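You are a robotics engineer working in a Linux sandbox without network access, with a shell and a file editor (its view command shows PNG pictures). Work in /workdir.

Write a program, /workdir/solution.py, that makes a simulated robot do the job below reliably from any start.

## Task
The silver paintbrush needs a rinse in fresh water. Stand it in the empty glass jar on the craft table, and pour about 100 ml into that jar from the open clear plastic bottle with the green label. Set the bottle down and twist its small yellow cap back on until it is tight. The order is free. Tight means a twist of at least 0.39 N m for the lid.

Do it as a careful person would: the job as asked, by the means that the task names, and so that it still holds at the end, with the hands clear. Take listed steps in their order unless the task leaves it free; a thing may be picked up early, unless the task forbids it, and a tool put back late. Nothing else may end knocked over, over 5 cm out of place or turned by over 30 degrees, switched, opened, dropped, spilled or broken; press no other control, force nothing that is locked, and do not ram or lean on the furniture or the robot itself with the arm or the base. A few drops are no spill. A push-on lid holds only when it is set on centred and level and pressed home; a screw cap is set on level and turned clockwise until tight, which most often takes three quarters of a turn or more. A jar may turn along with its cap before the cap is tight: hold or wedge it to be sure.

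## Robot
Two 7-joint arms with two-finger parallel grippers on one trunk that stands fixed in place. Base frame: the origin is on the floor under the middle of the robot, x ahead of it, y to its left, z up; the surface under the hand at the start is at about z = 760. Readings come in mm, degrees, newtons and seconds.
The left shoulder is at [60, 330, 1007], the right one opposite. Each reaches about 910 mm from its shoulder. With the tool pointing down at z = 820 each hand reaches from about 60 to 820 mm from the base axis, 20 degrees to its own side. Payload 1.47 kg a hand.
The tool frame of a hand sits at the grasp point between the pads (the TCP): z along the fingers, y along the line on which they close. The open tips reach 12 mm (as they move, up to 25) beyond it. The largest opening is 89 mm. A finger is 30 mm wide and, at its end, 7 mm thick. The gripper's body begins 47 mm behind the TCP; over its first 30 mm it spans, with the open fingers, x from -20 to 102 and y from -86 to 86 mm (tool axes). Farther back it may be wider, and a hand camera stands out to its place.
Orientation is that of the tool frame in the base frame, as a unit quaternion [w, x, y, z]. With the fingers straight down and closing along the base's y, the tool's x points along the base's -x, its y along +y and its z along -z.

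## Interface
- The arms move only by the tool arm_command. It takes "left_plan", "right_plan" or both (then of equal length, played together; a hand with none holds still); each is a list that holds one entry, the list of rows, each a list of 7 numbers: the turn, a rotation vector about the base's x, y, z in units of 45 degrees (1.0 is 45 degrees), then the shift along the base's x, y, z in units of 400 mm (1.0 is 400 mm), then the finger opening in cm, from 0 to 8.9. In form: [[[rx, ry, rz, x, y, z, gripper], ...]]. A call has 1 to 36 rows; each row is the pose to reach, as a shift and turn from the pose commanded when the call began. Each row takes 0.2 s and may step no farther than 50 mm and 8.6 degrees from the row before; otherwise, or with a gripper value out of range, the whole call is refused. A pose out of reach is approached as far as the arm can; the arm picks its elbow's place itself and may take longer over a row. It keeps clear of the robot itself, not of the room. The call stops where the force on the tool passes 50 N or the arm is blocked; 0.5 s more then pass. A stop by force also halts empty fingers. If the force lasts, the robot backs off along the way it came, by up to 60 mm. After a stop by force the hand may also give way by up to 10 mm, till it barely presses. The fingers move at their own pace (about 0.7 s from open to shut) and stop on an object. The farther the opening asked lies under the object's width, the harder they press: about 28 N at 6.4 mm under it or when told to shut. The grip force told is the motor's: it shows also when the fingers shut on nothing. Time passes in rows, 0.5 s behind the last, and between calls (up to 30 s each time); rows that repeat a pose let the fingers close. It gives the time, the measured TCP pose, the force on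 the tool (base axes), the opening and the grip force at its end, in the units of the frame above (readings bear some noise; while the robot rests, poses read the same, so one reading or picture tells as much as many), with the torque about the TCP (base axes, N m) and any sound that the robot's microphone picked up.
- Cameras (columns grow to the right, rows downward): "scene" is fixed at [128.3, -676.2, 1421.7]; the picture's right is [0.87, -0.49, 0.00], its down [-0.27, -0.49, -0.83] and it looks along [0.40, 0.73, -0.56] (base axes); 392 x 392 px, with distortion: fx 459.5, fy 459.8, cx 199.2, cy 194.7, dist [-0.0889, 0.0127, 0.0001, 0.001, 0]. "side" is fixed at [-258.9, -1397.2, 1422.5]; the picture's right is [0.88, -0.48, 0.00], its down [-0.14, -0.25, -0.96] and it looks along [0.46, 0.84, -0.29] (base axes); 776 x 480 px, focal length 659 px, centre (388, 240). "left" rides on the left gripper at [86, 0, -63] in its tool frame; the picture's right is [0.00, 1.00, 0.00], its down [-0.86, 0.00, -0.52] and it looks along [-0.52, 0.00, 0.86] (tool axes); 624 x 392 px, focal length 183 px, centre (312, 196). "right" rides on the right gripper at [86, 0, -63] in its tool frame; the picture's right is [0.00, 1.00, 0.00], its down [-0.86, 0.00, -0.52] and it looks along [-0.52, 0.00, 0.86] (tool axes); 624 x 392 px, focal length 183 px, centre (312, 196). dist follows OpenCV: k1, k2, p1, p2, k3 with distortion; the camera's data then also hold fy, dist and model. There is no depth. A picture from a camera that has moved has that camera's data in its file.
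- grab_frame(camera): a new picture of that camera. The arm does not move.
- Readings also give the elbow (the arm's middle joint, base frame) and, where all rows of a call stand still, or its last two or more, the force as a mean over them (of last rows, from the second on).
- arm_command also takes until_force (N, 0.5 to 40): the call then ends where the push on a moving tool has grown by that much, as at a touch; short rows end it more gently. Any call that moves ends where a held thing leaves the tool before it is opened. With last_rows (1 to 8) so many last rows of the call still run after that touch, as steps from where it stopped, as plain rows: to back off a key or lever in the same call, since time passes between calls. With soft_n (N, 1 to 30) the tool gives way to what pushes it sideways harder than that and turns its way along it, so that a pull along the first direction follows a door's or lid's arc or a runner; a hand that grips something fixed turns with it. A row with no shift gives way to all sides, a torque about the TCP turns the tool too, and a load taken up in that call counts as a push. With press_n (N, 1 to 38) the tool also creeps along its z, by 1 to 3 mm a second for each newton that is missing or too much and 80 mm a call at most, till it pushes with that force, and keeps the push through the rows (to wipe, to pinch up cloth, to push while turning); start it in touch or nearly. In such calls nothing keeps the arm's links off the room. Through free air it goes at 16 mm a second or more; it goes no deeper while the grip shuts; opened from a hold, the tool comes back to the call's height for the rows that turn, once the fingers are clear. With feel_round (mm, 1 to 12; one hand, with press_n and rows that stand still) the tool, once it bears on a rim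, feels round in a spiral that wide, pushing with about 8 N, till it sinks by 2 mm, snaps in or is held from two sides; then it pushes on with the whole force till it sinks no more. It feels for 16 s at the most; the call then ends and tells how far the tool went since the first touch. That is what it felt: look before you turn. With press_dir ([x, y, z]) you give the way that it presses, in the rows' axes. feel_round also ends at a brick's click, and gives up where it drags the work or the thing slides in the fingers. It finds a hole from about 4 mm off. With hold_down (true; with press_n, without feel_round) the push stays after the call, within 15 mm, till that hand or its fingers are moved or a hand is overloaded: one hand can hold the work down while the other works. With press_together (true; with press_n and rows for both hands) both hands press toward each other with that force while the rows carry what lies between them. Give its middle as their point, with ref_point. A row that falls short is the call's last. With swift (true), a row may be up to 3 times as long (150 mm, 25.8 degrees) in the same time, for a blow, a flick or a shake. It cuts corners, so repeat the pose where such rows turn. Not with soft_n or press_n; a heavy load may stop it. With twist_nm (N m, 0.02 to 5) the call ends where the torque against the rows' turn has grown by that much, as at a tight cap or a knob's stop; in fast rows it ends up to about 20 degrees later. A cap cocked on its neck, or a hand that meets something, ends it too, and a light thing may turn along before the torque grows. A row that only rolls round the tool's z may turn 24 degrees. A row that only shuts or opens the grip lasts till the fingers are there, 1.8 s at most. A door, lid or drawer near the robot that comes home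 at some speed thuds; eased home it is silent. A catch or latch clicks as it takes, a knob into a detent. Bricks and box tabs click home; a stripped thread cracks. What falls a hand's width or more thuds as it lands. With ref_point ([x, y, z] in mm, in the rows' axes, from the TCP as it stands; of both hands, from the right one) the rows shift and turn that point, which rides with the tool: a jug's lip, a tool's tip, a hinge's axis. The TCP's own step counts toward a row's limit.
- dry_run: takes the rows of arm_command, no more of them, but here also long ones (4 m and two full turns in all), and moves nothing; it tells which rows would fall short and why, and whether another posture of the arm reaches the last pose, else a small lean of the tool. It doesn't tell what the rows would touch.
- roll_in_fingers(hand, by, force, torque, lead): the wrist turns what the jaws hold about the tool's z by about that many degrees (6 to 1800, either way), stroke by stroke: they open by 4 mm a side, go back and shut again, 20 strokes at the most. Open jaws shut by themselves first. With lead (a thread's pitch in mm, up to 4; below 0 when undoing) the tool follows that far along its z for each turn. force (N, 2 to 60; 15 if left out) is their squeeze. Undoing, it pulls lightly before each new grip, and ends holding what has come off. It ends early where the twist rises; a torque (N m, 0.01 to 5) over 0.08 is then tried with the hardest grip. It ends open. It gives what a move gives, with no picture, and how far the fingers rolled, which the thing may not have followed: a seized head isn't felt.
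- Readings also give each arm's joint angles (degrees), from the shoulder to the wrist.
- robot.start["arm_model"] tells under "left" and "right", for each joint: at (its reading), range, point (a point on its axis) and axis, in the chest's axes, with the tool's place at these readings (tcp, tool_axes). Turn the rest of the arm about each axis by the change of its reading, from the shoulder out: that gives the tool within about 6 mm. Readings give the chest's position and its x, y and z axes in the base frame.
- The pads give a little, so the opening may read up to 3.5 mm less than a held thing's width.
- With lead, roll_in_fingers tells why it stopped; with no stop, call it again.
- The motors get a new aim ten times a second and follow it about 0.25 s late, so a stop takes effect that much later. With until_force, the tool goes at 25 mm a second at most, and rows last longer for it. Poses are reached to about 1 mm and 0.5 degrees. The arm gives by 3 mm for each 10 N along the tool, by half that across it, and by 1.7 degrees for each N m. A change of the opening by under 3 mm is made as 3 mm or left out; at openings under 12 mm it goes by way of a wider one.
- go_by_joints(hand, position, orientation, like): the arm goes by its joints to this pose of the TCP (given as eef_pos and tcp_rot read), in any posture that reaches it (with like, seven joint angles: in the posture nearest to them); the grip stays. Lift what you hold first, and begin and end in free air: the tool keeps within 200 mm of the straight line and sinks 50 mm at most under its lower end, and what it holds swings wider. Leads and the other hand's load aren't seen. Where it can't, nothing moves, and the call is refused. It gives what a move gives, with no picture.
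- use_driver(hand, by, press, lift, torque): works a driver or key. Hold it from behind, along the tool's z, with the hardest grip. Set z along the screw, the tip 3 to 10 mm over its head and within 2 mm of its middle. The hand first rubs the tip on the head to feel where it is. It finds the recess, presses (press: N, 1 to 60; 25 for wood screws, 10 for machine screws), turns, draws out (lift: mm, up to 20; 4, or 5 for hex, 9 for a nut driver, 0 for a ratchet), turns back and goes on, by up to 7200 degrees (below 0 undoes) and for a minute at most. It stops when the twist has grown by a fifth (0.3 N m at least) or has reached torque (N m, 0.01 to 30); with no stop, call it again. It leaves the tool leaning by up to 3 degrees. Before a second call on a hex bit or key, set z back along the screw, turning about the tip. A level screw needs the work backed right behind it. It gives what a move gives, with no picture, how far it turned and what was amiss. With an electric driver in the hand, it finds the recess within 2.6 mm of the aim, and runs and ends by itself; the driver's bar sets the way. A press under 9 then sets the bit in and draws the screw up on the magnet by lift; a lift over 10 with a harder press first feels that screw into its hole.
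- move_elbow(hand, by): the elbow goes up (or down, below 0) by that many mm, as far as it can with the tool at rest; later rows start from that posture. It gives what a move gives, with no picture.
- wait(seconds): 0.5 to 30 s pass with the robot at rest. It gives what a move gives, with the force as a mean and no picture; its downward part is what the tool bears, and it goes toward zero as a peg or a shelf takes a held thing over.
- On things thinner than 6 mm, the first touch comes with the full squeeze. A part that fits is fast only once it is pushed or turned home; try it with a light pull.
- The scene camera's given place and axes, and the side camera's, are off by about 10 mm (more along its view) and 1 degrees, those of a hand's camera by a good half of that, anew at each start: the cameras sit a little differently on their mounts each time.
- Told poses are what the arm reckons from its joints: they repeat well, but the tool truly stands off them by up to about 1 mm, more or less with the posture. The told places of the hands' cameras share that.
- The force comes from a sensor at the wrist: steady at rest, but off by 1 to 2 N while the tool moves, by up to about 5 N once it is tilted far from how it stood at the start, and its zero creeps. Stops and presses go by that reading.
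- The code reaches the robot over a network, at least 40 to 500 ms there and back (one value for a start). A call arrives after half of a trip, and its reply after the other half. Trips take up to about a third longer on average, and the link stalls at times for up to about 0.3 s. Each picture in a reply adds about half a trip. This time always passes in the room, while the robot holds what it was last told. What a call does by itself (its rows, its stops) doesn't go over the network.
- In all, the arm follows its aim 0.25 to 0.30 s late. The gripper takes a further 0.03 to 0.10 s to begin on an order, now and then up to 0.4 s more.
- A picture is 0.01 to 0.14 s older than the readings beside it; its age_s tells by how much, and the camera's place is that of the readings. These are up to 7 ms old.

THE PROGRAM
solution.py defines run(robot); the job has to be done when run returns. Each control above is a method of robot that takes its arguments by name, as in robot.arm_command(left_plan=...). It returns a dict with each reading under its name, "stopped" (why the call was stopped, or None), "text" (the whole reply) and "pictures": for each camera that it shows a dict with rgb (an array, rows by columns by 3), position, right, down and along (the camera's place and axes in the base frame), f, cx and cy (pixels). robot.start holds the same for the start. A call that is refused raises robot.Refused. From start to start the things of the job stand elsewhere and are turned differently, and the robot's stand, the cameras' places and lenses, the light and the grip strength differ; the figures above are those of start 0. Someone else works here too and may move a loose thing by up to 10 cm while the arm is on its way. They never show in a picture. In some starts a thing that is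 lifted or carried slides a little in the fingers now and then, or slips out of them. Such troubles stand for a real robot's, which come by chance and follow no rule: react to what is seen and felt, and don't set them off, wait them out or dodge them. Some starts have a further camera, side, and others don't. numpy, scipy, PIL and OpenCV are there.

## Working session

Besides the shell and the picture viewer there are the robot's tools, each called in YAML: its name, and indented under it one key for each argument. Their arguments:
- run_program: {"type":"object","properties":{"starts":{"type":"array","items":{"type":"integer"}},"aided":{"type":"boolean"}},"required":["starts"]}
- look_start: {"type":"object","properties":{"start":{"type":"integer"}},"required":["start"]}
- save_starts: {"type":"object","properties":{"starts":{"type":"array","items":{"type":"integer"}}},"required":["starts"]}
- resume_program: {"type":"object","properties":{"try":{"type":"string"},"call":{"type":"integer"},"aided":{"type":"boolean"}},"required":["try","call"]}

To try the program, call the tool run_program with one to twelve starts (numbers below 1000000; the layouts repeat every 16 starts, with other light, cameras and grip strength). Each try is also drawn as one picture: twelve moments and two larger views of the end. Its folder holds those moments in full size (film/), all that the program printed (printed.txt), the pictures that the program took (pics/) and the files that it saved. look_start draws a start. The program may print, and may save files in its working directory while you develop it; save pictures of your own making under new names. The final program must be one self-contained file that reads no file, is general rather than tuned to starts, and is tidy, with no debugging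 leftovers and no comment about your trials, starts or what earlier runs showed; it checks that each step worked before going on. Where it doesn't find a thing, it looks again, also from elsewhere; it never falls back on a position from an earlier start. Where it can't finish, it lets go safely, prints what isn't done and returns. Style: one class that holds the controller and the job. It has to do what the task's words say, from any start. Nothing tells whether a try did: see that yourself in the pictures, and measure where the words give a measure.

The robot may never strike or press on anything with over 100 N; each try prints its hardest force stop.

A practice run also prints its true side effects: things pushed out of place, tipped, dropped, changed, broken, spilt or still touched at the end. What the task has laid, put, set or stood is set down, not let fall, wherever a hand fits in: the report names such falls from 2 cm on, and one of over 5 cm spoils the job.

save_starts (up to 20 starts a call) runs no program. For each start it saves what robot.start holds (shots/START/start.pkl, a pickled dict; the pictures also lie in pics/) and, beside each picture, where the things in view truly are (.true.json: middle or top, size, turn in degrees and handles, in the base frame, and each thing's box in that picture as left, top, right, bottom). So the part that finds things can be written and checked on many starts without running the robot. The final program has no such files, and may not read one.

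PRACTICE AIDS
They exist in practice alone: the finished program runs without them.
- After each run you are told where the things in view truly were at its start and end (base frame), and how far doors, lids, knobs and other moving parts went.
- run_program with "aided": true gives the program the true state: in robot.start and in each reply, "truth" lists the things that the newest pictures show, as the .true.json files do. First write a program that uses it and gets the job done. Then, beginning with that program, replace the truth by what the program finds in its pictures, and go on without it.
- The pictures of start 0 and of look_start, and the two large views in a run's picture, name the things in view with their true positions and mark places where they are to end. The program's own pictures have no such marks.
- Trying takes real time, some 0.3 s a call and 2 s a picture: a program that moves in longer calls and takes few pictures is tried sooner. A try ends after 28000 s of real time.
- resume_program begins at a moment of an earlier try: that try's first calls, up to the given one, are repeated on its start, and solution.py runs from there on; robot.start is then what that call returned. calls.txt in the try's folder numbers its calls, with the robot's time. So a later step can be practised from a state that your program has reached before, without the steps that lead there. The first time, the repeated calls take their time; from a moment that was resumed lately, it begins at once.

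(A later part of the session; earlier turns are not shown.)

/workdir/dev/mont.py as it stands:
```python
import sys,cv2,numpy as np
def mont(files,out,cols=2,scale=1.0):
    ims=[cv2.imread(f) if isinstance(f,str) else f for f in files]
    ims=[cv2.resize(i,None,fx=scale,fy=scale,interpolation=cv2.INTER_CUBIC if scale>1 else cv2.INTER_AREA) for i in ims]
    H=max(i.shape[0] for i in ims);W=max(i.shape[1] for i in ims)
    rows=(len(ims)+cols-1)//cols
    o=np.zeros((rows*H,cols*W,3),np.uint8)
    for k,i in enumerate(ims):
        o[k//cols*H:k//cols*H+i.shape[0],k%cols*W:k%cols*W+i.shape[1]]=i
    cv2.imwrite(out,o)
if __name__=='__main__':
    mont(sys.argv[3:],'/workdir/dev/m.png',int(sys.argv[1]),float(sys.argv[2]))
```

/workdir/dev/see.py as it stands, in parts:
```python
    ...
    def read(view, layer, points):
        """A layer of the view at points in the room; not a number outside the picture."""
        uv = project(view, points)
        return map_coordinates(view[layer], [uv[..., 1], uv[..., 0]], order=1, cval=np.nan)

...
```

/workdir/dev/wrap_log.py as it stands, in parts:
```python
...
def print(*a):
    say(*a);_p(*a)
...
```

run_program:
  starts: [108,109,110,111,112,113,114,115,116,117,118,119]

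```text
start 108: the program ran to its end; ended at 925 s after 379 calls; force stops 0; side effects: none; picture: runs/025_start108/film.png
truly, at the start (base frame, mm): round paintbrush middle [676.0, 49.0, 777.0], turned 90.0 degrees; rinse jar top [430.0, -322.0, 765.0], turned 2.0 degrees; water bottle middle [521.0, -70.0, 866.0], turned 153.0 degrees; rinsing jar middle [430.0, -322.0, 810.0], turned 2.0 degrees; lid middle [400.0, 170.0, 766.0], turned -90.0 degrees
truly, at the end (base frame, mm): round paintbrush middle [416.0, -339.0, 851.0], turned 53.0 degrees; rinse jar top [430.0, -321.0, 765.0], turned 2.0 degrees; water bottle middle [517.0, -71.0, 866.0], turned 152.0 degrees; rinsing jar middle [430.0, -321.0, 810.0], turned 2.0 degrees; lid middle [517.0, -71.0, 970.0], turned 5.0 degrees
creep [-5.4  0.  -6.9] 90.7
creep [-9.3  0.  -1.9] 115.9
weighed 122 drift 0 seen 105
! stand_brush 182 384.7 the brush has slipped out ['check_hold']
! stand_brush 205 442.7 the brush is not where it was ['take', 'confirm']
! stand_brush 218 477.6 the brush is not where it was ['take', 'confirm']
! stand_brush 231 514.8 the brush is not where it was ['take', 'confirm']
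! stand_brush 244 548.3 the brush is not where it was ['take', 'confirm']
! stand_brush 257 582.0 the brush is not where it was ['take', 'confirm']
! stand_brush 270 619.1 the brush is not where it was ['take', 'confirm']
! stand_brush 283 652.9 the brush is not where it was ['take', 'confirm']
! stand_brush 296 689.6 the brush is not where it was ['take', 'confirm']
! stand_brush 309 727.0 the brush is not where it was ['take', 'confirm']
! stand_brush 322 763.6 the brush is not where it was ['take', 'confirm']
! stand_brush 335 800.1 the brush is not where it was ['take', 'confirm']
! stand_brush 348 836.9 the brush is not where it was ['take', 'confirm']
! stand_brush 361 874.8 the brush is not where it was ['take', 'confirm']
! stand_brush 374 912.8 the brush is not where it was ['take', 'confirm']
Not done: standing the brush in the jar (the brush is not where it was).
poured 105 t 924.4 calls 379 looks 80

start 109: the program ran to its end; ended at 408 s after 194 calls; force stops 0; side effects: none; picture: runs/025_start109/film.png
truly, at the start (base frame, mm): round paintbrush middle [676.0, -52.0, 777.0], turned 90.0 degrees; rinse jar top [334.0, -322.0, 765.0], turned -14.0 degrees; water bottle middle [298.0, -31.0, 866.0], turned 85.0 degrees; rinsing jar middle [334.0, -322.0, 810.0], turned -14.0 degrees
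truly, at the end (base frame, mm): round paintbrush middle [316.0, -330.0, 852.0], turned 19.0 degrees; rinse jar top [337.0, -321.0, 765.0], turned -13.0 degrees; water bottle middle [297.0, -30.0, 866.0], turned 84.0 degrees; rinsing jar middle [337.0, -321.0, 810.0], turned -13.0 degrees; lid middle [297.0, -30.0, 970.0], turned 8.0 degrees
weighed 71 drift 10 seen 112
poured 112 t 408.2 calls 194 looks 53

start 110: the program ran to its end; ended at 475 s after 234 calls; force stops 0; side effects: none; picture: runs/025_start110/film.png
truly, at the start (base frame, mm): round paintbrush middle [626.0, -52.0, 777.0], turned 90.0 degrees; rinse jar top [320.0, -340.0, 765.0], turned -84.0 degrees; water bottle middle [328.0, 3.0, 866.0], turned -76.0 degrees; rinsing jar middle [320.0, -340.0, 810.0], turned -84.0 degrees; lid middle [350.0, 70.0, 766.0], turned -90.0 degrees; sepia paint pan middle [571.0, 133.0, 774.0], turned -60.0 degrees; rust paint pan middle [544.0, 180.0, 774.0], turned -60.0 degrees; black paint pan middle [598.0, 85.0, 774.0], turned -60.0 degrees; ochre paint pan middle [517.0, 228.0, 773.0], turned -60.0 degrees; balloon card middle [596.0, -38.0, 760.0], turned -90.0 degrees; white paint pan middle [626.0, 37.0, 774.0], turned -60.0 degrees; navy paint pan middle [608.0, 153.0, 774.0], turned -60.0 degrees; violet paint pan middle [581.0, 201.0, 774.0], turned -60.0 degrees; indigo paint pan middle [635.0, 106.0, 774.0], turned -60.0 degrees; watercolour box middle [623.0, 162.0, 770.0], turned -60.0 degrees; cobalt paint pan middle [554.0, 249.0, 773.0], turned -60.0 degrees
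truly, at the end (base frame, mm): round paintbrush middle [383.0, -370.0, 852.0], turned 99.0 degrees; rinse jar top [382.0, -346.0, 765.0], turned -85.0 degrees; water bottle middle [328.0, 3.0, 866.0], turned -75.0 degrees; rinsing jar middle [382.0, -346.0, 810.0], turned -85.0 degrees; sponge middle [515.0, 420.0, 776.0]; happy birthday stamp middle [525.0, -520.0, 774.0], turned -86.0 degrees
! pour 27 55.4 the jar is not seen where it was ['watch_jar', 'confirm']
weighed 112 drift 0 seen 92
poured 92 t 475.2 calls 234 looks 64

start 111: the program ran to its end; ended at 515 s after 223 calls; force stops 0; side effects: none; picture: runs/025_start111/film.png
truly, at the start (base frame, mm): round paintbrush middle [626.0, 49.0, 777.0], turned 90.0 degrees; rinse jar top [327.0, 72.0, 765.0], turned -132.0 degrees; water bottle middle [540.0, -38.0, 866.0], turned 27.0 degrees; rinsing jar middle [327.0, 72.0, 810.0], turned -132.0 degrees; lid middle [350.0, 170.0, 766.0], turned -90.0 degrees; rust paint pan middle [544.0, 280.0, 774.0], turned -60.0 degrees
truly, at the end (base frame, mm): round paintbrush middle [244.0, -8.0, 852.0], turned 59.0 degrees; rinse jar top [259.0, 9.0, 765.0], turned -138.0 degrees; water bottle middle [539.0, -38.0, 866.0], turned 26.0 degrees; rinsing jar middle [259.0, 9.0, 810.0], turned -138.0 degrees; happy birthday stamp middle [525.0, -420.0, 774.0], turned -86.0 degrees; sponge middle [515.0, 520.0, 776.0]; ochre paint pan middle [517.0, 328.0, 773.0], turned -60.0 degrees
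! pour 27 65.0 the jar is not where it was ['watch_jar', 'confirm']
weighed 82 drift 10 seen 101
poured 101 t 515.2 calls 223 looks 58

start 112: the program ran to its end; ended at 504 s after 229 calls; force stops 0; side effects: none; picture: runs/025_start112/film.png
truly, at the start (base frame, mm): round paintbrush middle [626.0, -51.0, 777.0], turned 90.0 degrees; rinse jar top [324.0, -156.0, 765.0], turned -31.0 degrees; water bottle middle [421.0, -47.0, 866.0], turned -77.0 degrees; rinsing jar middle [324.0, -156.0, 810.0], turned -31.0 degrees; lid middle [350.0, 70.0, 766.0], turned -90.0 degrees; ochre paint pan middle [517.0, 228.0, 773.0], turned -60.0 degrees; rust paint pan middle [544.0, 180.0, 774.0], turned -60.0 degrees; sepia paint pan middle [571.0, 133.0, 774.0], turned -60.0 degrees; cobalt paint pan middle [554.0, 249.0, 773.0], turned -60.0 degrees; violet paint pan middle [581.0, 201.0, 774.0], turned -60.0 degrees; black paint pan middle [598.0, 85.0, 774.0], turned -60.0 degrees
truly, at the end (base frame, mm): round paintbrush middle [282.0, -199.0, 852.0], turned 121.0 degrees; rinse jar top [268.0, -180.0, 765.0], turned -29.0 degrees; water bottle middle [421.0, -48.0, 866.0], turned -75.0 degrees; rinsing jar middle [268.0, -180.0, 810.0], turned -29.0 degrees; lid middle [421.0, -48.0, 970.0], turned 5.0 degrees; sponge middle [515.0, 420.0, 776.0]; happy birthday stamp middle [525.0, -520.0, 774.0], turned -86.0 degrees
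! pour 27 61.2 the jar is not where it was ['watch_jar', 'confirm']
weighed 102 drift 0 seen 101
poured 101 t 503.6 calls 229 looks 61

start 113: the program ran to its end; ended at 452 s after 196 calls; force stops 0; side effects: none; picture: runs/025_start113/film.png
truly, at the start (base frame, mm): round paintbrush middle [676.0, -2.0, 777.0], turned 90.0 degrees; rinse jar top [341.0, -227.0, 765.0], turned -159.0 degrees; water bottle middle [497.0, -54.0, 866.0], turned -122.0 degrees; rinsing jar middle [341.0, -227.0, 810.0], turned -159.0 degrees; lid middle [400.0, 120.0, 766.0], turned -90.0 degrees
truly, at the end (base frame, mm): round paintbrush middle [319.0, -225.0, 852.0], turned -2.0 degrees; rinse jar top [342.0, -227.0, 765.0], turned -159.0 degrees; water bottle middle [497.0, -55.0, 866.0], turned -121.0 degrees; rinsing jar middle [342.0, -227.0, 810.0], turned -159.0 degrees; lid middle [497.0, -55.0, 970.0], turned 5.0 degrees
weighed 112 drift 0 seen 101
poured 101 t 452.1 calls 196 looks 54

start 114: the program ran to its end; ended at 472 s after 225 calls; force stops 0; side effects: none; picture: runs/025_start114/film.png
truly, at the start (base frame, mm): round paintbrush middle [626.0, -2.0, 777.0], turned 90.0 degrees; rinse jar top [322.0, -28.0, 765.0], turned 83.0 degrees; water bottle middle [332.0, 218.0, 866.0], turned -143.0 degrees; rinsing jar middle [322.0, -28.0, 810.0], turned 83.0 degrees; lid middle [350.0, 120.0, 766.0], turned -90.0 degrees; ochre paint pan middle [517.0, 278.0, 773.0], turned -60.0 degrees
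truly, at the end (base frame, mm): round paintbrush middle [265.0, -81.0, 852.0], turned 138.0 degrees; rinse jar top [249.0, -63.0, 765.0], turned 82.0 degrees; water bottle middle [331.0, 217.0, 866.0], turned -143.0 degrees; rinsing jar middle [249.0, -63.0, 810.0], turned 82.0 degrees; lid middle [331.0, 217.0, 970.0], turned 3.0 degrees; sponge middle [515.0, 470.0, 776.0]; happy birthday stamp middle [525.0, -470.0, 774.0], turned -86.0 degrees
! pour 27 58.2 the jar is not where it was ['watch_jar', 'confirm']
weighed 112 drift -20 seen 100
poured 100 t 472.2 calls 225 looks 59

start 115: the program ran to its end; ended at 530 s after 225 calls; force stops 0; side effects: none; picture: runs/025_start115/film.png
truly, at the start (base frame, mm): round paintbrush middle [626.0, -52.0, 777.0], turned 90.0 degrees; rinse jar top [400.0, -385.0, 765.0], turned 172.0 degrees; water bottle middle [221.0, -104.0, 866.0], turned -107.0 degrees; rinsing jar middle [400.0, -385.0, 810.0], turned 172.0 degrees; lid middle [350.0, 70.0, 766.0], turned -90.0 degrees; balloon card middle [596.0, -38.0, 760.0], turned -90.0 degrees; black paint pan middle [598.0, 85.0, 774.0], turned -60.0 degrees; white paint pan middle [626.0, 37.0, 774.0], turned -60.0 degrees; sepia paint pan middle [571.0, 133.0, 774.0], turned -60.0 degrees; rust paint pan middle [544.0, 180.0, 774.0], turned -60.0 degrees; indigo paint pan middle [635.0, 106.0, 774.0], turned -60.0 degrees; purple paint pan middle [662.0, 58.0, 774.0], turned -60.0 degrees; navy paint pan middle [608.0, 153.0, 774.0], turned -60.0 degrees; ochre paint pan middle [517.0, 228.0, 773.0], turned -60.0 degrees; violet paint pan middle [581.0, 201.0, 774.0], turned -60.0 degrees; happy birthday stamp middle [525.0, -520.0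, 774.0], turned -86.0 degrees
truly, at the end (base frame, mm): round paintbrush middle [402.0, -408.0, 852.0], turned 99.0 degrees; rinse jar top [400.0, -384.0, 765.0], turned 172.0 degrees; water bottle middle [193.0, -105.0, 866.0], turned -105.0 degrees; rinsing jar middle [400.0, -384.0, 810.0], turned 172.0 degrees; lid middle [193.0, -105.0, 970.0], turned 4.0 degrees; sponge middle [515.0, 420.0, 776.0]; happy birthday stamp middle [525.0, -520.0, 774.0], turned -86.0 degrees
truly, parts that move: stamp press lid turns from 0 (shut) to 178 (open) degrees: -0.2 at the start, -0.2 to -0.2 on the way, -0.2 at the end
! pour 20 47.2 the bottle has slid in the fingers ['bring', 'check_bottle']
creep [-20.4   0.  -18.7] 148.8
weighed 71 drift 10 seen 106
set down [] {'brush'}
poured 106 t 529.6 calls 225 looks 64

start 116: the program ran to its end; ended at 430 s after 192 calls; force stops 0; side effects: none; picture: runs/025_start116/film.png
truly, at the start (base frame, mm): round paintbrush middle [676.0, -51.0, 777.0], turned 90.0 degrees; rinse jar top [306.0, -317.0, 765.0], turned 71.0 degrees; water bottle middle [379.0, -12.0, 866.0], turned -51.0 degrees; rinsing jar middle [306.0, -317.0, 810.0], turned 71.0 degrees; lid middle [400.0, 70.0, 766.0], turned -90.0 degrees; sepia paint pan middle [621.0, 133.0, 774.0], turned -60.0 degrees; rust paint pan middle [594.0, 180.0, 774.0], turned -60.0 degrees; black paint pan middle [648.0, 85.0, 774.0], turned -60.0 degrees; ochre paint pan middle [567.0, 228.0, 773.0], turned -60.0 degrees; navy paint pan middle [658.0, 154.0, 774.0], turned -60.0 degrees; violet paint pan middle [631.0, 201.0, 774.0], turned -60.0 degrees; white paint pan middle [676.0, 37.0, 774.0], turned -60.0 degrees; indigo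 paint pan middle [685.0, 106.0, 774.0], turned -60.0 degrees; cobalt paint pan middle [604.0, 249.0, 773.0], turned -60.0 degrees; balloon card middle [646.0, -38.0, 760.0], turned -90.0 degrees; watercolour box middle [673.0, 162.0, 770.0], turned -60.0 degrees
truly, at the end (base frame, mm): round paintbrush middle [309.0, -340.0, 852.0], turned 101.0 degrees; rinse jar top [306.0, -317.0, 765.0], turned 71.0 degrees; water bottle middle [376.0, -14.0, 866.0], turned -59.0 degrees; rinsing jar middle [306.0, -317.0, 810.0], turned 71.0 degrees; lid middle [376.0, -14.0, 970.0], turned 8.0 degrees
weighed 92 drift 0 seen 102
poured 102 t 429.4 calls 192 looks 52

start 117: the program ran to its end; ended at 403 s after 191 calls; force stops 0; side effects: none; picture: runs/025_start117/film.png
truly, at the start (base frame, mm): round paintbrush middle [626.0, -52.0, 777.0], turned 90.0 degrees; rinse jar top [357.0, -420.0, 765.0], turned -53.0 degrees; water bottle middle [231.0, 78.0, 866.0], turned -74.0 degrees; rinsing jar middle [357.0, -420.0, 810.0], turned -53.0 degrees; lid middle [350.0, 70.0, 766.0], turned -90.0 degrees; rust paint pan middle [544.0, 180.0, 774.0], turned -60.0 degrees; ochre paint pan middle [517.0, 228.0, 773.0], turned -60.0 degrees; sepia paint pan middle [571.0, 133.0, 774.0], turned -60.0 degrees; black paint pan middle [598.0, 85.0, 774.0], turned -60.0 degrees; violet paint pan middle [581.0, 201.0, 774.0], turned -60.0 degrees; cobalt paint pan middle [554.0, 249.0, 773.0], turned -60.0 degrees; navy paint pan middle [608.0, 153.0, 774.0], turned -60.0 degrees; white paint pan middle [626.0, 37.0, 774.0], turned -60.0 degrees; indigo paint pan middle [635.0, 106.0, 774.0], turned -60.0 degrees; watercolour box middle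 [623.0, 162.0, 770.0], turned -60.0 degrees
truly, at the end (base frame, mm): round paintbrush middle [351.0, -443.0, 852.0], turned 79.0 degrees; rinse jar top [357.0, -420.0, 765.0], turned -53.0 degrees; water bottle middle [230.0, 79.0, 866.0], turned -74.0 degrees; rinsing jar middle [357.0, -420.0, 810.0], turned -53.0 degrees; lid middle [230.0, 79.0, 970.0], turned 7.0 degrees; sponge middle [515.0, 420.0, 776.0]; happy birthday stamp middle [525.0, -520.0, 774.0], turned -86.0 degrees
truly, parts that move: stamp press lid turns from 0 (shut) to 178 (open) degrees: -0.2 at the start, -0.2 to -0.2 on the way, -0.2 at the end
weighed 102 drift 10 seen 110
poured 110 t 402.9 calls 191 looks 51

start 118: the program ran to its end; ended at 522 s after 218 calls; force stops 0; side effects: none; picture: runs/025_start118/film.png
truly, at the start (base frame, mm): round paintbrush middle [626.0, -51.0, 777.0], turned 90.0 degrees; rinse jar top [264.0, -340.0, 765.0], turned 90.0 degrees; water bottle middle [263.0, 13.0, 866.0], turned -48.0 degrees; rinsing jar middle [264.0, -340.0, 810.0], turned 90.0 degrees; lid middle [350.0, 70.0, 766.0], turned -90.0 degrees
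truly, at the end (base frame, mm): round paintbrush middle [259.0, -323.0, 852.0], turned -81.0 degrees; rinse jar top [265.0, -345.0, 765.0], turned 90.0 degrees; water bottle middle [245.0, 20.0, 866.0], turned -44.0 degrees; rinsing jar middle [265.0, -345.0, 810.0], turned 90.0 degrees; sponge middle [515.0, 420.0, 776.0]; lid middle [245.0, 20.0, 970.0], turned 5.0 degrees; happy birthday stamp middle [525.0, -520.0, 774.0], turned -86.0 degrees
! pour 20 46.4 the bottle has slid in the fingers ['bring', 'check_bottle']
creep [-6.9  0.  -6.7] 153.6
weighed 112 drift 0 seen 112
poured 112 t 521.5 calls 218 looks 60

start 119: the program ran to its end; ended at 491 s after 231 calls; force stops 0; side effects: none; picture: runs/025_start119/film.png
truly, at the start (base frame, mm): round paintbrush middle [676.0, -2.0, 777.0], turned 90.0 degrees; rinse jar top [350.0, -198.0, 765.0], turned 133.0 degrees; water bottle middle [424.0, -17.0, 866.0], turned 94.0 degrees; rinsing jar middle [350.0, -198.0, 810.0], turned 133.0 degrees; lid middle [400.0, 120.0, 766.0], turned -90.0 degrees
truly, at the end (base frame, mm): round paintbrush middle [408.0, -147.0, 851.0], turned -100.0 degrees; rinse jar top [404.0, -170.0, 765.0], turned 133.0 degrees; water bottle middle [424.0, -18.0, 866.0], turned 93.0 degrees; rinsing jar middle [404.0, -170.0, 810.0], turned 133.0 degrees
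! pour 27 58.9 the jar is not where it was ['watch_jar', 'confirm']
weighed 102 drift -10 seen 115
poured 115 t 491.3 calls 231 looks 62
```

```bash
cd /workdir/runs; awk '/STEP stand_brush/{c++} c>=1 && c<=3' 025_start108/out.txt | cut -c1-260 | head -110
```

```text
== STEP stand_brush 310.5
156 go_ l 312.7 [470.5, 99.8, 1069.9] F [0.0, -0.4, -0.3] w 88.8  
   LOOK 45 left survey<find
159 go_ l 315.4 [309.8, 419.9, 1149.9] F [-0.3, -0.8, -0.4] w 88.8  
     fit brush [678.5 -40.8 762. ] [ 5.6 99.5  8.7] [97.1]
161 go_ r 332.6 [508.6, -71.7, 1069.9] F [0.3, 0.4, 0.4] w 88.8  
   LOOK 46 right confirm<take
     fit brush [673.4 -54.8 762. ] [ 5.5 99.5  8.7] [98.6]
     fit brush [678.2 -41.3 762. ] [-5.8 97.6 20.8] [94.6 85.4]
164 arm r 335.9 [508.9, -72.4, 1069.6] F [0.4, -0.1, 0.6] w 29.7  
165 arm r 345.9 [670.2, -5.5, 919.2] F [0.5, 0.1, 0.5] w 29.7  
166 arm r 349.0 [670.1, -5.8, 859.4] F [0.9, 0.2, 0.5] w 29.7  
   LOOK 47 right confirm<take
     fit brush [674.8 -58.1 762. ] [ 0.5 99.6  8.7] [88.7]
     fit brush [676.7 -58.1 762. ] [-1.  98.8 15.6] [70.  94.8 82.2]
168 arm r 355.1 [674.5, -8.8, 789.6] F [-0.1, 0.3, 0.1] w 29.7  
169 arm r 356.5 [674.2, -8.7, 789.2] F [0.5, 0.0, 0.4] w 8.7  
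170 arm r 357.8 [670.1, -5.8, 859.6] F [0.3, 0.0, 0.2] w 8.7  
171 arm r 359.0 [670.5, -5.5, 919.8] F [0.5, -0.3, -0.8] w 8.7  
172 arm r 361.2 [509.0, -73.1, 1070.2] F [0.4, 0.2, 0.3] w 8.7  
173 arm r 364.8 [416.4, -343.1, 1162.1] F [0.5, 0.2, 0.8] w 8.7  
174 go_ l 368.6 [285.6, -178.4, 1049.4] F [-0.8, -0.4, -0.7] w 88.8  
   LOOK 48 left confirm<watch_jar
     fit jar [ 428.9 -321.2] [65.] err 
177 arm l 374.0 [286.5, -178.0, 949.3] F [-0.4, -0.4, -0.3] w 88.8  
   LOOK 49 left confirm<watch_jar
     fit jar [ 430.5 -318.1] [53.] err 
179 arm r 376.2 [417.3, -341.4, 1036.8] F [0.6, -0.1, 0.7] w 8.7  
   LOOK 50 left confirm<stand_brush
     fit jar [ 430.1 -317.2] [57.] err 
181 arm r 377.6 [416.9, -340.2, 1037.5] F [0.4, 0.2, 0.8] w 8.7  
182 arm r 384.7 [414.4, -344.5, 918.1] F [0.5, 0.0, 0.6] w 0.0 stopped in row 32 (right hand): the force on the tool changed by as much as was asked; the 
! stand_brush 182 384.7 the brush has slipped out ['check_hold']
183 arm r 386.1 [415.1, -343.6, 918.1] F [0.4, 0.2, 0.8] w 30.0  
184 arm r 388.6 [455.8, -272.6, 1049.7] F [0.2, -0.1, 0.4] w 30.0  
185 go_ r 390.7 [309.7, -419.8, 1150.1] F [0.5, 0.3, 0.3] w 30.0  
187 arm r 392.2 [309.8, -420.0, 1150.2] F [0.6, 0.3, 0.2] w 88.8  
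188 arm l 393.2 [286.4, -177.7, 949.3] F [-0.6, -0.1, -0.3] w 88.8  
189 arm l 396.0 [286.3, -177.6, 1049.4] F [-0.5, -0.6, -0.2] w 88.8  
190 go_ l 399.1 [310.6, 419.0, 1150.5] F [-0.2, -0.1, -0.3] w 88.8  
192 arm l 401.1 [310.1, 420.0, 1150.4] F [-0.1, -0.4, -0.5] w 88.8  
== STEP stand_brush 401.1
193 go_ r 407.7 [590.1, 0.3, 1069.6] F [0.3, 0.3, 0.6] w 88.8  
   LOOK 51 right survey<find
196 go_ r 411.2 [310.0, -420.1, 1149.3] F [0.4, 0.4, 0.4] w 88.8  
     fit brush [789.2 172.1 762. ] [-53.5  84.    8.7] [75.4]
198 go_ r 418.1 [470.0, -99.5, 1069.9] F [0.7, 0.5, 0.7] w 88.8  
   LOOK 52 right survey<find
201 go_ r 420.9 [309.8, -419.8, 1149.6] F [0.6, 0.3, 0.2] w 88.8  
     fit brush [ 431.2 -377.2  762. ] [-22.5 -97.    8.7] [95.4]
203 go_ r 442.7 [359.6, -423.3, 1069.7] F [0.5, 0.2, 0.6] w 88.8  
   LOOK 53 right confirm<take
     fit brush [ 375.6 -433.8  762. ] [44.9 88.9  8.7] [99.7]
! stand_brush 205 442.7 the brush is not where it was ['take', 'confirm']
206 arm r 446.9 [359.5, -423.2, 1069.8] F [0.5, 0.3, 0.4] w 29.7  
207 arm r 447.8 [359.5, -423.2, 1069.8] F [0.6, 0.2, 0.5] w 29.7  
208 go_ r 450.8 [309.4, -420.5, 1150.1] F [0.3, 0.5, 0.6] w 29.7  
210 arm r 452.4 [309.7, -420.2, 1150.3] F [0.4, 0.3, 0.5] w 88.8  
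== STEP stand_brush 452.4
211 go_ r 454.3 [470.2, -359.9, 1069.9] F [0.6, 0.4, 0.5] w 88.8  
   LOOK 54 right survey<find
214 go_ r 456.7 [310.0, -419.9, 1149.6] F [0.9, 0.3, 0.5] w 88.8  
     fit brush [ 363.9 -421.4  762. ] [55.2 82.9  8.7] [99.9]
216 go_ r 477.6 [212.4, -321.0, 1069.7] F [0.5, 0.5, 0.4] w 88.8  
   LOOK 55 right confirm<take
     fit brush [ 466.9 -369.8  762. ] [  8.2 -99.3   8.7] [85.6]
! stand_brush 218 477.6 the brush is not where it was ['take', 'confirm']
219 arm r 481.3 [212.4, -321.1, 1070.0] F [0.5, 0.7, 0.5] w 30.3  
220 arm r 482.2 [212.4, -321.1, 1070.0] F [0.5, 0.7, 0.5] w 30.3  
221 go_ r 486.9 [309.5, -420.1, 1150.3] F [0.4, 0.5, 0.6] w 30.3  
223 arm r 488.5 [309.6, -420.0, 1150.4] F [0.5, 0.6, 0.5] w 88.8  
```

View /workdir/runs/025_start108/film.png

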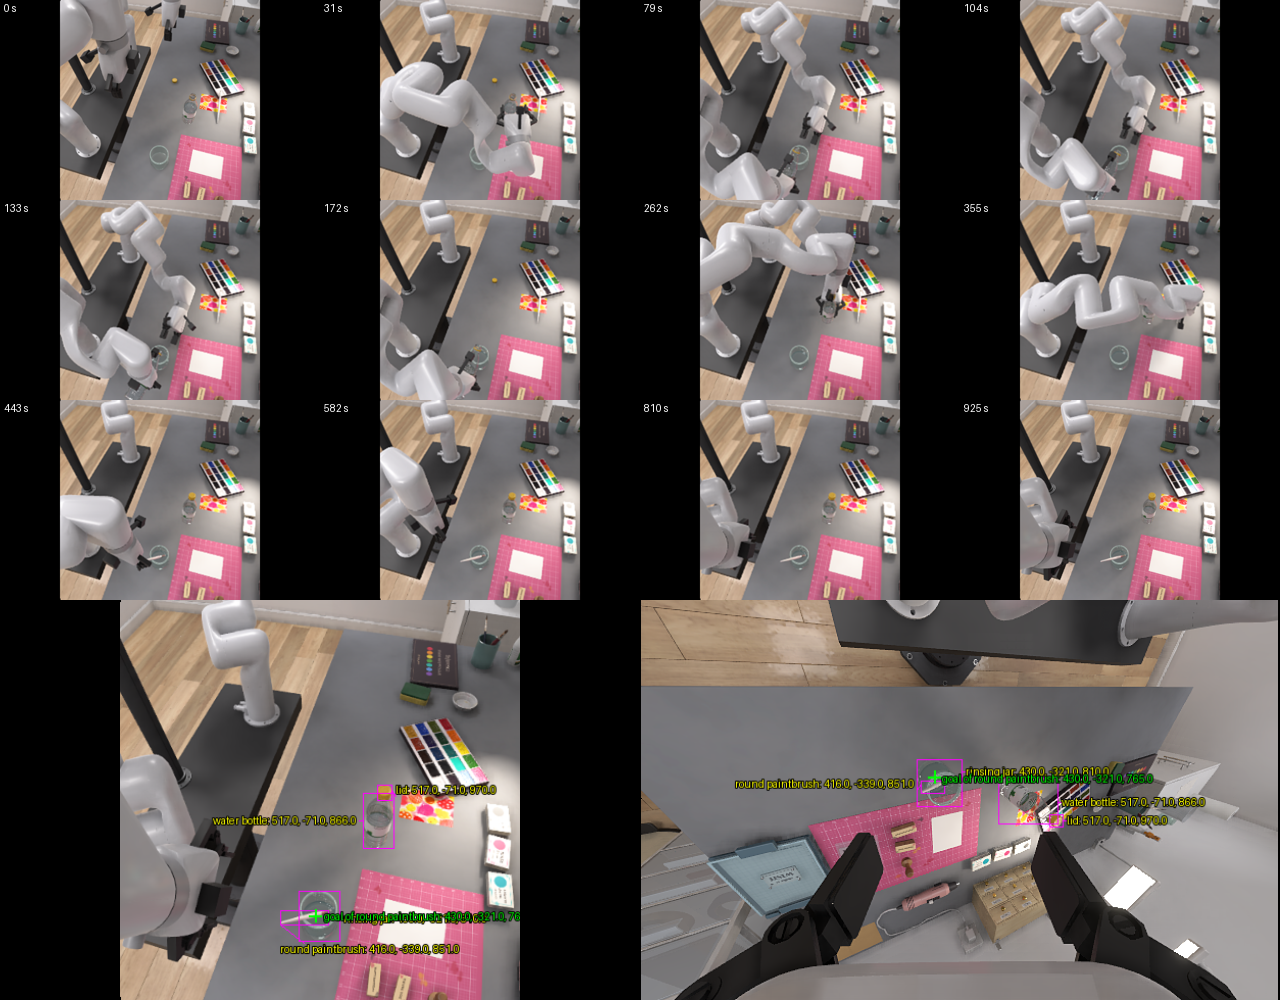

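```bash
cd /workdir/runs; for d in 024_* 025_*; do echo -n "$d: "; grep -A2 "LOOK.*confirm<stand_brush" $d/out.txt | grep -v LOOK | head -0; awk '/confirm<stand_brush/{c++; if(c==1){f=1}} f&&/ arm /{n++; if(n<=2) printf "%s | ", substr($0,1,105)} END{print ""}' $d/out.txt | sed 's/ F \[[^]]*\]//g; s/(right hand)//; s/(left hand)//'; done; cd /workdir/dev; cat sv.py; sed -n 1,60p off.py
```

```text
024_start100: 185 arm r 374.7 [298.6, -291.8, 1033.0] w 8.4   | 186 arm r 381.7 [297.8, -287.1, 914.5] w 8.4 stopped in row 32 : the force | 
024_start101: 184 arm r 363.7 [349.0, -448.6, 1032.3] w 8.0   | 185 arm r 370.6 [348.4, -452.5, 915.6] w 8.0 stopped in row 32 : the forc | 
024_start102: 173 arm r 410.4 [258.0, -314.1, 1032.3] w 8.9   | 174 arm r 417.8 [257.3, -309.7, 911.0] w 8.9 stopped in row 33 : the force  | 
024_start103: 212 arm r 497.0 [380.7, -109.5, 1031.4] w 8.7   | 213 arm r 504.2 [379.0, -107.3, 918.0] w 8.7 stopped in row 32 : the force | 
024_start104: 219 arm l 467.6 [329.3, -251.4, 1032.0] w 8.8   | 220 arm l 475.0 [325.0, -254.9, 910.6] w 8.8 stopped in row 34 : the force  | 
024_start105: 197 arm l 378.9 [235.0, -78.1, 1027.1] w 8.4   | 198 arm l 385.7 [233.7, -79.1, 912.8] w 8.4 stopped in row 31 : the force  | 
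024_start106: 212 arm l 456.6 [270.2, -296.8, 1031.8] w 8.9   | 213 arm l 464.0 [265.7, -300.6, 912.9] w 8.9 stopped in row 33 : the force  | 
024_start107: 177 arm r 383.3 [344.9, 32.2, 1044.1] w 7.5   | 178 arm r 390.5 [351.5, 29.3, 923.2] w 7.5 stopped in row 32 : the force  | 
025_start108: 181 arm r 377.6 [416.9, -340.2, 1037.5] w 8.7   | 182 arm r 384.7 [414.4, -344.5, 918.1] w 0.0 stopped in row 32 : the force  | 
025_start109: 181 arm r 383.7 [307.0, -334.5, 1031.4] w 8.4   | 182 arm r 390.9 [303.7, -336.3, 914.2] w 8.4 stopped in row 33 : the force | 
025_start110: 221 arm r 452.3 [384.9, -376.2, 1031.5] w 8.5   | 222 arm r 459.2 [385.4, -378.2, 917.9] w 7.9 stopped in row 32 : the force | 
025_start111: 210 arm l 490.1 [242.5, -12.0, 1031.9] w 8.6   | 211 arm l 497.5 [240.8, -14.9, 913.1] w 8.6 stopped in row 33 : the force o | 
025_start112: 216 arm r 478.4 [283.4, -206.4, 1029.8] w 8.3   | 217 arm r 485.3 [285.2, -208.0, 919.7] w 8.3 stopped in row 31 : the force | 
025_start113: 183 arm r 425.8 [314.4, -228.4, 1031.0] w 8.4   | 184 arm r 433.1 [310.4, -228.7, 916.7] w 8.4 stopped in row 32 : the force  | 
025_start114: 212 arm r 449.5 [272.3, -83.5, 1031.8] w 8.5   | 213 arm r 456.6 [275.3, -85.7, 916.0] w 8.5 stopped in row 32 : the force o | 
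025_start115: 212 arm r 504.3 [404.1, -414.5, 1033.2] w 8.8   | 213 arm r 511.9 [404.9, -419.9, 908.0] w 8.3 stopped in row 34 : the forc | 
025_start116: 179 arm r 403.1 [308.6, -345.8, 1031.6] w 8.0   | 180 arm r 410.1 [309.6, -347.5, 921.7] w 8.0 stopped in row 31 : the force | 
025_start117: 178 arm r 379.8 [350.0, -452.1, 1031.6] w 8.5   | 179 arm r 386.6 [350.3, -454.6, 921.5] w 8.5 stopped in row 31 : the forc | 
025_start118: 205 arm r 493.7 [257.0, -314.4, 1031.7] w 8.3   | 206 arm r 501.1 [256.2, -310.1, 913.8] w 8.3 stopped in row 33 : the forc | 
025_start119: 218 arm r 468.8 [410.9, -142.3, 1037.5] w 8.8   | 219 arm r 476.1 [411.3, -137.1, 916.0] w 8.8 stopped in row 33 : the forc | 
from off import *
import sys
# sv.py cols scale run:idx[:name:layer] ...
ims=[];sc=float(sys.argv[2])
for a in sys.argv[3:]:
    run,i,*r=a.split(':');j,L=from_run(run);l=L[int(i)];v=V(j,l)
    if r:
        n=r[0];c=tp(l,n);R,H={'cap':(16,13),'jar':(42,100),'bottle':(32,213),'neck':(16,222)}[n] if n!='neck' else (16,222)
        lo=0
        if n=='cap':lo=l['truth']['cap']['centre'][2]-766.5
        if len(r)>2:R,lo,H=16,197,22
        P=j.outline(v,c[None],R,lo,lo+H)[0]
        ims.append(crop(v,P,int(260*sc),[P],1.8))
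        if len(r)>1:
            g={'gold':v['gold'],'yellow':v['yellow']*.7+.2,'green':v['green']*2.5+.4,'light':(v['light']-3.5)/2}[r[1]]
            ims.append(crop(v,P,int(260*sc),[],1.8,cv2.cvtColor(np.clip(g*255,0,255).astype(np.uint8),8)))
    else:
        im=cv2.resize(np.ascontiguousarray(v['rgb'][...,::-1]),None,fx=sc,fy=sc,interpolation=cv2.INTER_AREA);cv2.putText(im,f"{a} {l['tag']}",(4,14),0,0.5,(0,0,255),1);ims.append(im)
mont(ims,'m.png',int(sys.argv[1]),1)
import pickle,glob,json,os,numpy as np,cv2,time
from mont import mont
src=''.join(open(f'/workdir/dev/{n}.py').read() for n in ('core','cam','see') if os.path.exists(f'/workdir/dev/{n}.py'))
exec(compile(src,'src','exec'))
np.set_printoptions(precision=2,suppress=True,linewidth=200)
NAMES={'rinsing jar':'jar','water bottle':'bottle','lid':'cap','round paintbrush':'brush'}
_st=pickle.load(open('/workdir/shots/0/start.pkl','rb'))
class Fake:
    def __init__(s,start): s.start=start
def cached(j,key,pics):
    f='/workdir/dev/cal/'+key+'.npy';os.makedirs('/workdir/dev/cal',exist_ok=True)
    if os.path.exists(f): j.mount_error=dict(zip(SIDE,np.load(f)))
    else:
        for h in SIDE:j.calibrate(h,pics[h])
        np.save(f,[j.mount_error[h] for h in SIDE])
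def from_run(run):
    L=pickle.load(open(f'/workdir/runs/{run}/log.pkl','rb'))
    st=dict(L[0]['now'],arm_model=_st['arm_model'],pictures={l['cam']:l['pic'] for l in L[:2]})
    j=BrushRinser(Fake(st));cached(j,run,st['pictures']);return j,L
def from_shot(i):
    st=pickle.load(open(f'/workdir/shots/{i}/start.pkl','rb'));j=BrushRinser(Fake(st));cached(j,f'shot{i}',st['pictures'])
    T={}
    for f in glob.glob(f'/workdir/shots/{i}/pics/*.true.json'):
        for o in json.load(open(f))['things']:
            if o['name'] in NAMES:T[NAMES[o['name']]]=o
    return j,[dict(cam=h,tag='start',now=st,pic=st['pictures'][h],truth=T) for h in SIDE]
def V(j,l):
    j.now=l['now'];v=j.view(l['cam'],l['pic']);v['rgb']=l['pic']['rgb'];return v
def tp(l,k): return np.r_[l['truth'][k]['centre'][:2],760.]
def plane(v,o,u,w,ur,wr,s,im=None):
    U,W=np.meshgrid(np.arange(ur[0],ur[1],1/s),np.arange(wr[0],wr[1],1/s))
    m=project(v,np.asarray(o)+U[...,None]*np.asarray(u)+W[...,None]*np.asarray(w)).astype(np.float32)
    return cv2.remap(np.ascontiguousarray(v['rgb'][...,::-1]) if im is None else im,m[...,0],m[...,1],cv2.INTER_CUBIC)
def ring(c,r,z,n=72): return c+r*heading(np.arange(n)*360/n)+z*UP
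def crop(v,pts,size=300,draw=(),pad=1.25,im=None):
    u=project(v,pts).reshape(-1,2);c=(u.min(0)+u.max(0))/2;h=max(np.ptp(u,axis=0).max()/2*pad,10);s=size/2/h
    M=np.array([[s,0,size/2-s*c[0]],[0,s,size/2-s*c[1]]])
    o=cv2.warpAffine(np.ascontiguousarray(v['rgb'][...,::-1]) if im is None else im,M,(size,size),flags=cv2.INTER_CUBIC)
    for d in draw:
        for p in project(v,d).reshape(-1,2)@M[:,:2].T+M[:,2]:
            if np.abs(p).max()<5000:cv2.circle(o,(int(p[0]*16),int(p[1]*16)),12,(0,0,255),-1,16,4)
    return o
RUNS=[r for r in sorted(os.path.basename(os.path.dirname(f)) for f in glob.glob('/workdir/runs/*/log.pkl')) if r[:3]>='008']
```

```bash
cd /workdir/runs; awk '/STEP close_bottle/{exit} {print}' 025_start115/out.txt | grep -v -E "water|fit jar|LOOK.*gauge" | cut -c1-170 | awk 'NR<62 || NR>95'
```

```text
     fit bottle [ 220.6 -104. ] [  0. 130.] err 
     fit cap [348.  70.] [55. 66.] err 
1 arm r 3.9 [343.5, -310.0, 1112.4] F [0.2, 0.1, 0.0] w 88.7  
2 arm r 4.9 [343.5, -310.0, 1112.4] F [0.0, 0.0, 0.1] w 88.7  
3 go_ r 7.0 [310.6, -418.7, 1150.0] F [0.0, -0.4, -0.1] w 88.7  
5 arm r 9.2 [309.7, -420.3, 1149.8] F [-0.2, 0.0, -0.3] w 88.7  
6 arm l 10.2 [389.7, -36.2, 1084.3] F [-0.1, 0.0, 0.0] w 88.7  
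7 arm l 11.2 [389.7, -36.2, 1084.3] F [0.0, 0.0, 0.0] w 88.7  
8 go_ l 13.6 [309.9, 420.3, 1149.4] F [0.1, 0.0, -0.1] w 88.7  
10 arm l 15.0 [310.0, 419.9, 1149.9] F [0.2, 0.0, 0.0] w 88.7  
== STEP pour 15.0
11 go_ r 28.0 [297.6, -123.9, 1092.1] F [1.9, -0.1, 0.6] w 88.7  
   LOOK 2 right confirm<take
     fit bottle [ 221.2 -103. ] [108.] err 
14 arm r 29.8 [297.6, -124.4, 1092.2] F [2.1, -0.2, 0.5] w 88.7  
15 arm r 36.0 [275.5, -117.9, 956.9] F [1.8, -0.4, 0.8] w 88.7  
   LOOK 3 right confirm<take
     fit bottle [ 218.2 -103.4] [113.] err 
17 arm r 42.8 [212.7, -102.4, 841.6] F [2.2, -0.1, 0.4] w 88.7  
18 arm r 44.8 [213.1, -102.5, 841.9] F [2.1, -0.4, 0.6] w 60.4  
19 arm r 47.2 [213.7, -102.8, 1017.1] F [1.9, -0.1, -3.0] w 60.0  
   LOOK 4 right check_bottle<bring
! pour 20 47.2 the bottle has slid in the fingers ['bring', 'check_bottle']
21 arm r 55.7 [213.4, -102.2, 883.5] F [1.3, 0.1, -3.3] w 60.0 stopped in row 36 (right hand): the force on the tool changed by as much as was asked; the 
22 arm r 56.9 [213.4, -102.2, 883.4] F [1.5, -0.4, -2.1] w 60.0 stopped in row 2 (right hand): the force on the tool changed by as much as was asked; the  
23 arm r 58.3 [213.3, -102.2, 883.4] F [1.5, 0.0, 0.1] w 88.7  
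24 arm r 61.5 [298.2, -124.5, 1093.0] F [2.1, -0.4, 0.1] w 88.7  
   LOOK 5 right withdraw<withdraw_all
     fit bottle [ 220.8 -104.2] [106.] err 
26 go_ r 64.6 [309.8, -420.9, 1150.5] F [0.3, -0.1, -0.1] w 88.7  
28 arm r 66.0 [310.0, -420.6, 1150.3] F [0.1, -0.2, 0.1] w 88.7  
== STEP pour 66.0
29 go_ r 79.2 [301.4, -104.5, 1092.0] F [2.4, -0.3, 0.5] w 88.7  
   LOOK 6 right confirm<take
     fit bottle [ 220.4 -104.2] [111.] err 
32 arm r 81.1 [301.0, -104.5, 1091.9] F [2.2, -0.2, 0.5] w 88.7  
33 arm r 87.4 [276.6, -104.5, 957.3] F [2.3, 0.2, 1.1] w 88.7  
   LOOK 7 right confirm<take
     fit bottle [ 218.  -104.2] [112.] err 
35 arm r 94.2 [212.8, -104.2, 842.4] F [2.2, 0.0, 0.6] w 88.7  
36 arm r 96.2 [212.9, -103.8, 842.6] F [2.3, -0.7, 4.5] w 60.0  
37 arm r 98.6 [212.8, -103.9, 1016.9] F [2.5, -0.1, -3.2] w 60.0  
   LOOK 8 right check_bottle<bring
39 arm r 103.5 [400.7, -452.7, 1016.9] F [0.5, -1.0, -3.8] w 58.8  
   LOOK 9 right check_bottle<bring
41 go_ l 109.7 [360.9, -300.2, 1050.1] F [0.2, 0.2, -0.5] w 88.7  
   LOOK 10 left confirm<watch_jar
44 arm l 120.0 [360.6, -299.8, 828.6] F [0.1, 0.0, -0.6] w 88.7  
   LOOK 11 left confirm<watch_jar
46 arm r 121.5 [400.5, -457.5, 1016.4] F [0.6, -1.1, -4.0] w 58.8  
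47 arm r 122.9 [400.0, -469.1, 970.5] F [0.4, -1.2, -3.3] w 58.8  
48 arm r 124.4 [400.2, -480.4, 931.5] F [0.4, -0.7, -3.4] w 58.8  
49 arm r 125.8 [400.1, -487.3, 915.5] F [0.1, -0.4, -3.7] w 58.8  
50 arm r 127.0 [400.3, -489.9, 902.5] F [-0.1, -0.4, -3.5] w 58.8  
51 arm r 128.2 [400.3, -506.0, 883.4] F [-0.2, -0.5, -3.3] w 58.8  
   LOOK 12 right check_bottle<bring
   LOOK 13 left confirm<dose
56 arm r 148.8 [400.2, -508.7, 880.5] F [0.2, -0.1, -3.3] w 58.8  
creep [-20.4   0.  -18.7] 148.8
58 arm r 151.5 [399.9, -486.2, 877.3] F [0.5, -0.3, -3.7] w 58.8  
60 arm r 154.2 [399.8, -490.0, 874.0] F [0.0, -0.5, -3.3] w 58.8  
127 arm l 251.2 [360.8, -299.3, 1050.2] F [-0.2, 0.0, -0.4] w 88.7  
128 go_ l 255.1 [310.0, 420.2, 1149.5] F [0.0, -0.1, -0.3] w 88.7  
130 arm l 256.4 [310.0, 420.0, 1150.2] F [-0.1, -0.1, -0.5] w 88.7  
131 arm r 263.8 [213.0, -104.8, 1016.9] F [1.8, -0.6, -1.8] w 58.8  
set down [] {'brush'}
132 arm r 271.9 [213.3, -104.4, 874.9] F [1.6, -0.1, -2.3] w 58.8  
133 arm r 273.6 [212.9, -104.4, 862.9] F [1.5, -0.1, 0.6] w 58.8 stopped in row 5 (right hand): the force on the tool changed by as much as was asked; the  
134 arm r 274.9 [212.9, -104.4, 862.9] F [1.6, -0.3, 0.4] w 58.8 stopped in row 2 (right hand): the force on the tool changed by as much as was asked; the  
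135 arm r 276.4 [212.9, -104.4, 862.9] F [1.6, -0.2, -0.3] w 88.7  
136 arm r 279.8 [300.6, -104.0, 1092.3] F [2.0, -0.4, 0.1] w 88.7  
   LOOK 48 right withdraw<withdraw_all
     fit bottle [ 191. -105.] [97.] err 
138 go_ r 286.6 [310.1, -419.8, 1149.9] F [0.2, -0.3, -0.2] w 88.7  
140 arm r 287.9 [310.0, -419.9, 1149.9] F [0.3, -0.6, -0.2] w 88.7  
```

```bash
cd /workdir/runs; for d in 024_* 025_*; do echo -n "${d:9}: "; python - "$d" <<'E'
import sys,re
L=open(sys.argv[1]+'/out.txt').read().split('\n');o=[];t=0
for l in L:
    m=re.match(r'\d+ arm \w ([\d.]+)',l)
    if m:t=float(m[1])
    m=re.match(r'\s+water ([\d.]+)',l)
    if m:o.append((t,float(m[1])))
print(len(o),'dt %.1f'%(o[-3][0]-o[-4][0]),' '.join('%d'%w for t,w in o[-20:]))
E
done
```

```text
100: 28 dt 1.2 0 0 0 22 24 36 37 39 39 47 56 58 71 74 78 83 86 91 98 106
101: 27 dt 1.2 0 0 0 0 0 0 37 44 54 61 66 66 64 72 82 86 88 87 97 103
102: 22 dt 1.9 0 0 0 0 0 0 0 0 36 29 52 57 57 67 74 78 86 89 98 96
103: 25 dt 1.7 0 0 0 0 0 0 0 13 24 31 38 41 46 51 61 79 84 89 98 104
104: 25 dt 1.3 0 0 0 0 21 27 37 44 41 44 52 62 62 69 76 77 83 91 99 98
105: 31 dt 1.3 0 21 29 34 33 39 44 46 57 56 71 78 89 87 94 93 96 96 101 97
106: 25 dt 1.5 0 0 0 0 0 0 24 36 43 48 48 57 61 73 74 78 84 88 99 93
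107: 24 dt 1.5 0 0 0 0 0 33 43 47 43 44 49 59 66 73 74 77 82 84 106 106
108: 26 dt 1.5 0 0 0 0 0 0 27 32 38 46 53 56 61 64 78 79 87 91 97 104
109: 26 dt 1.4 0 0 0 0 0 23 29 37 46 49 46 48 46 56 77 84 82 92 99 112
110: 29 dt 3.4 0 13 28 31 38 41 44 48 58 63 69 71 74 94 87 91 94 91 98 92
111: 24 dt 1.9 0 0 0 0 0 0 33 41 39 46 56 72 73 73 83 89 92 92 101 101
112: 27 dt 1.6 0 0 0 0 0 0 24 39 43 47 57 63 71 67 72 73 66 91 92 101
113: 27 dt 2.0 0 0 0 0 11 27 36 43 46 48 58 77 91 88 91 92 93 94 97 101
114: 25 dt 1.2 0 0 0 0 0 0 38 39 41 42 56 59 68 74 73 81 82 82 99 99
115: 33 dt 1.7 0 0 0 0 0 0 0 21 36 53 56 64 69 59 71 83 82 87 98 106
116: 25 dt 1.8 0 0 0 0 0 0 31 38 42 44 57 66 71 81 74 77 82 86 94 102
117: 24 dt 1.4 0 0 0 0 0 0 7 37 48 51 53 54 68 69 73 72 83 89 102 109
118: 29 dt 2.1 0 0 0 0 0 0 0 23 39 44 54 61 73 81 88 86 84 89 103 112
119: 28 dt 1.4 0 0 0 19 28 32 41 41 43 57 59 62 69 77 78 81 88 92 101 114
```

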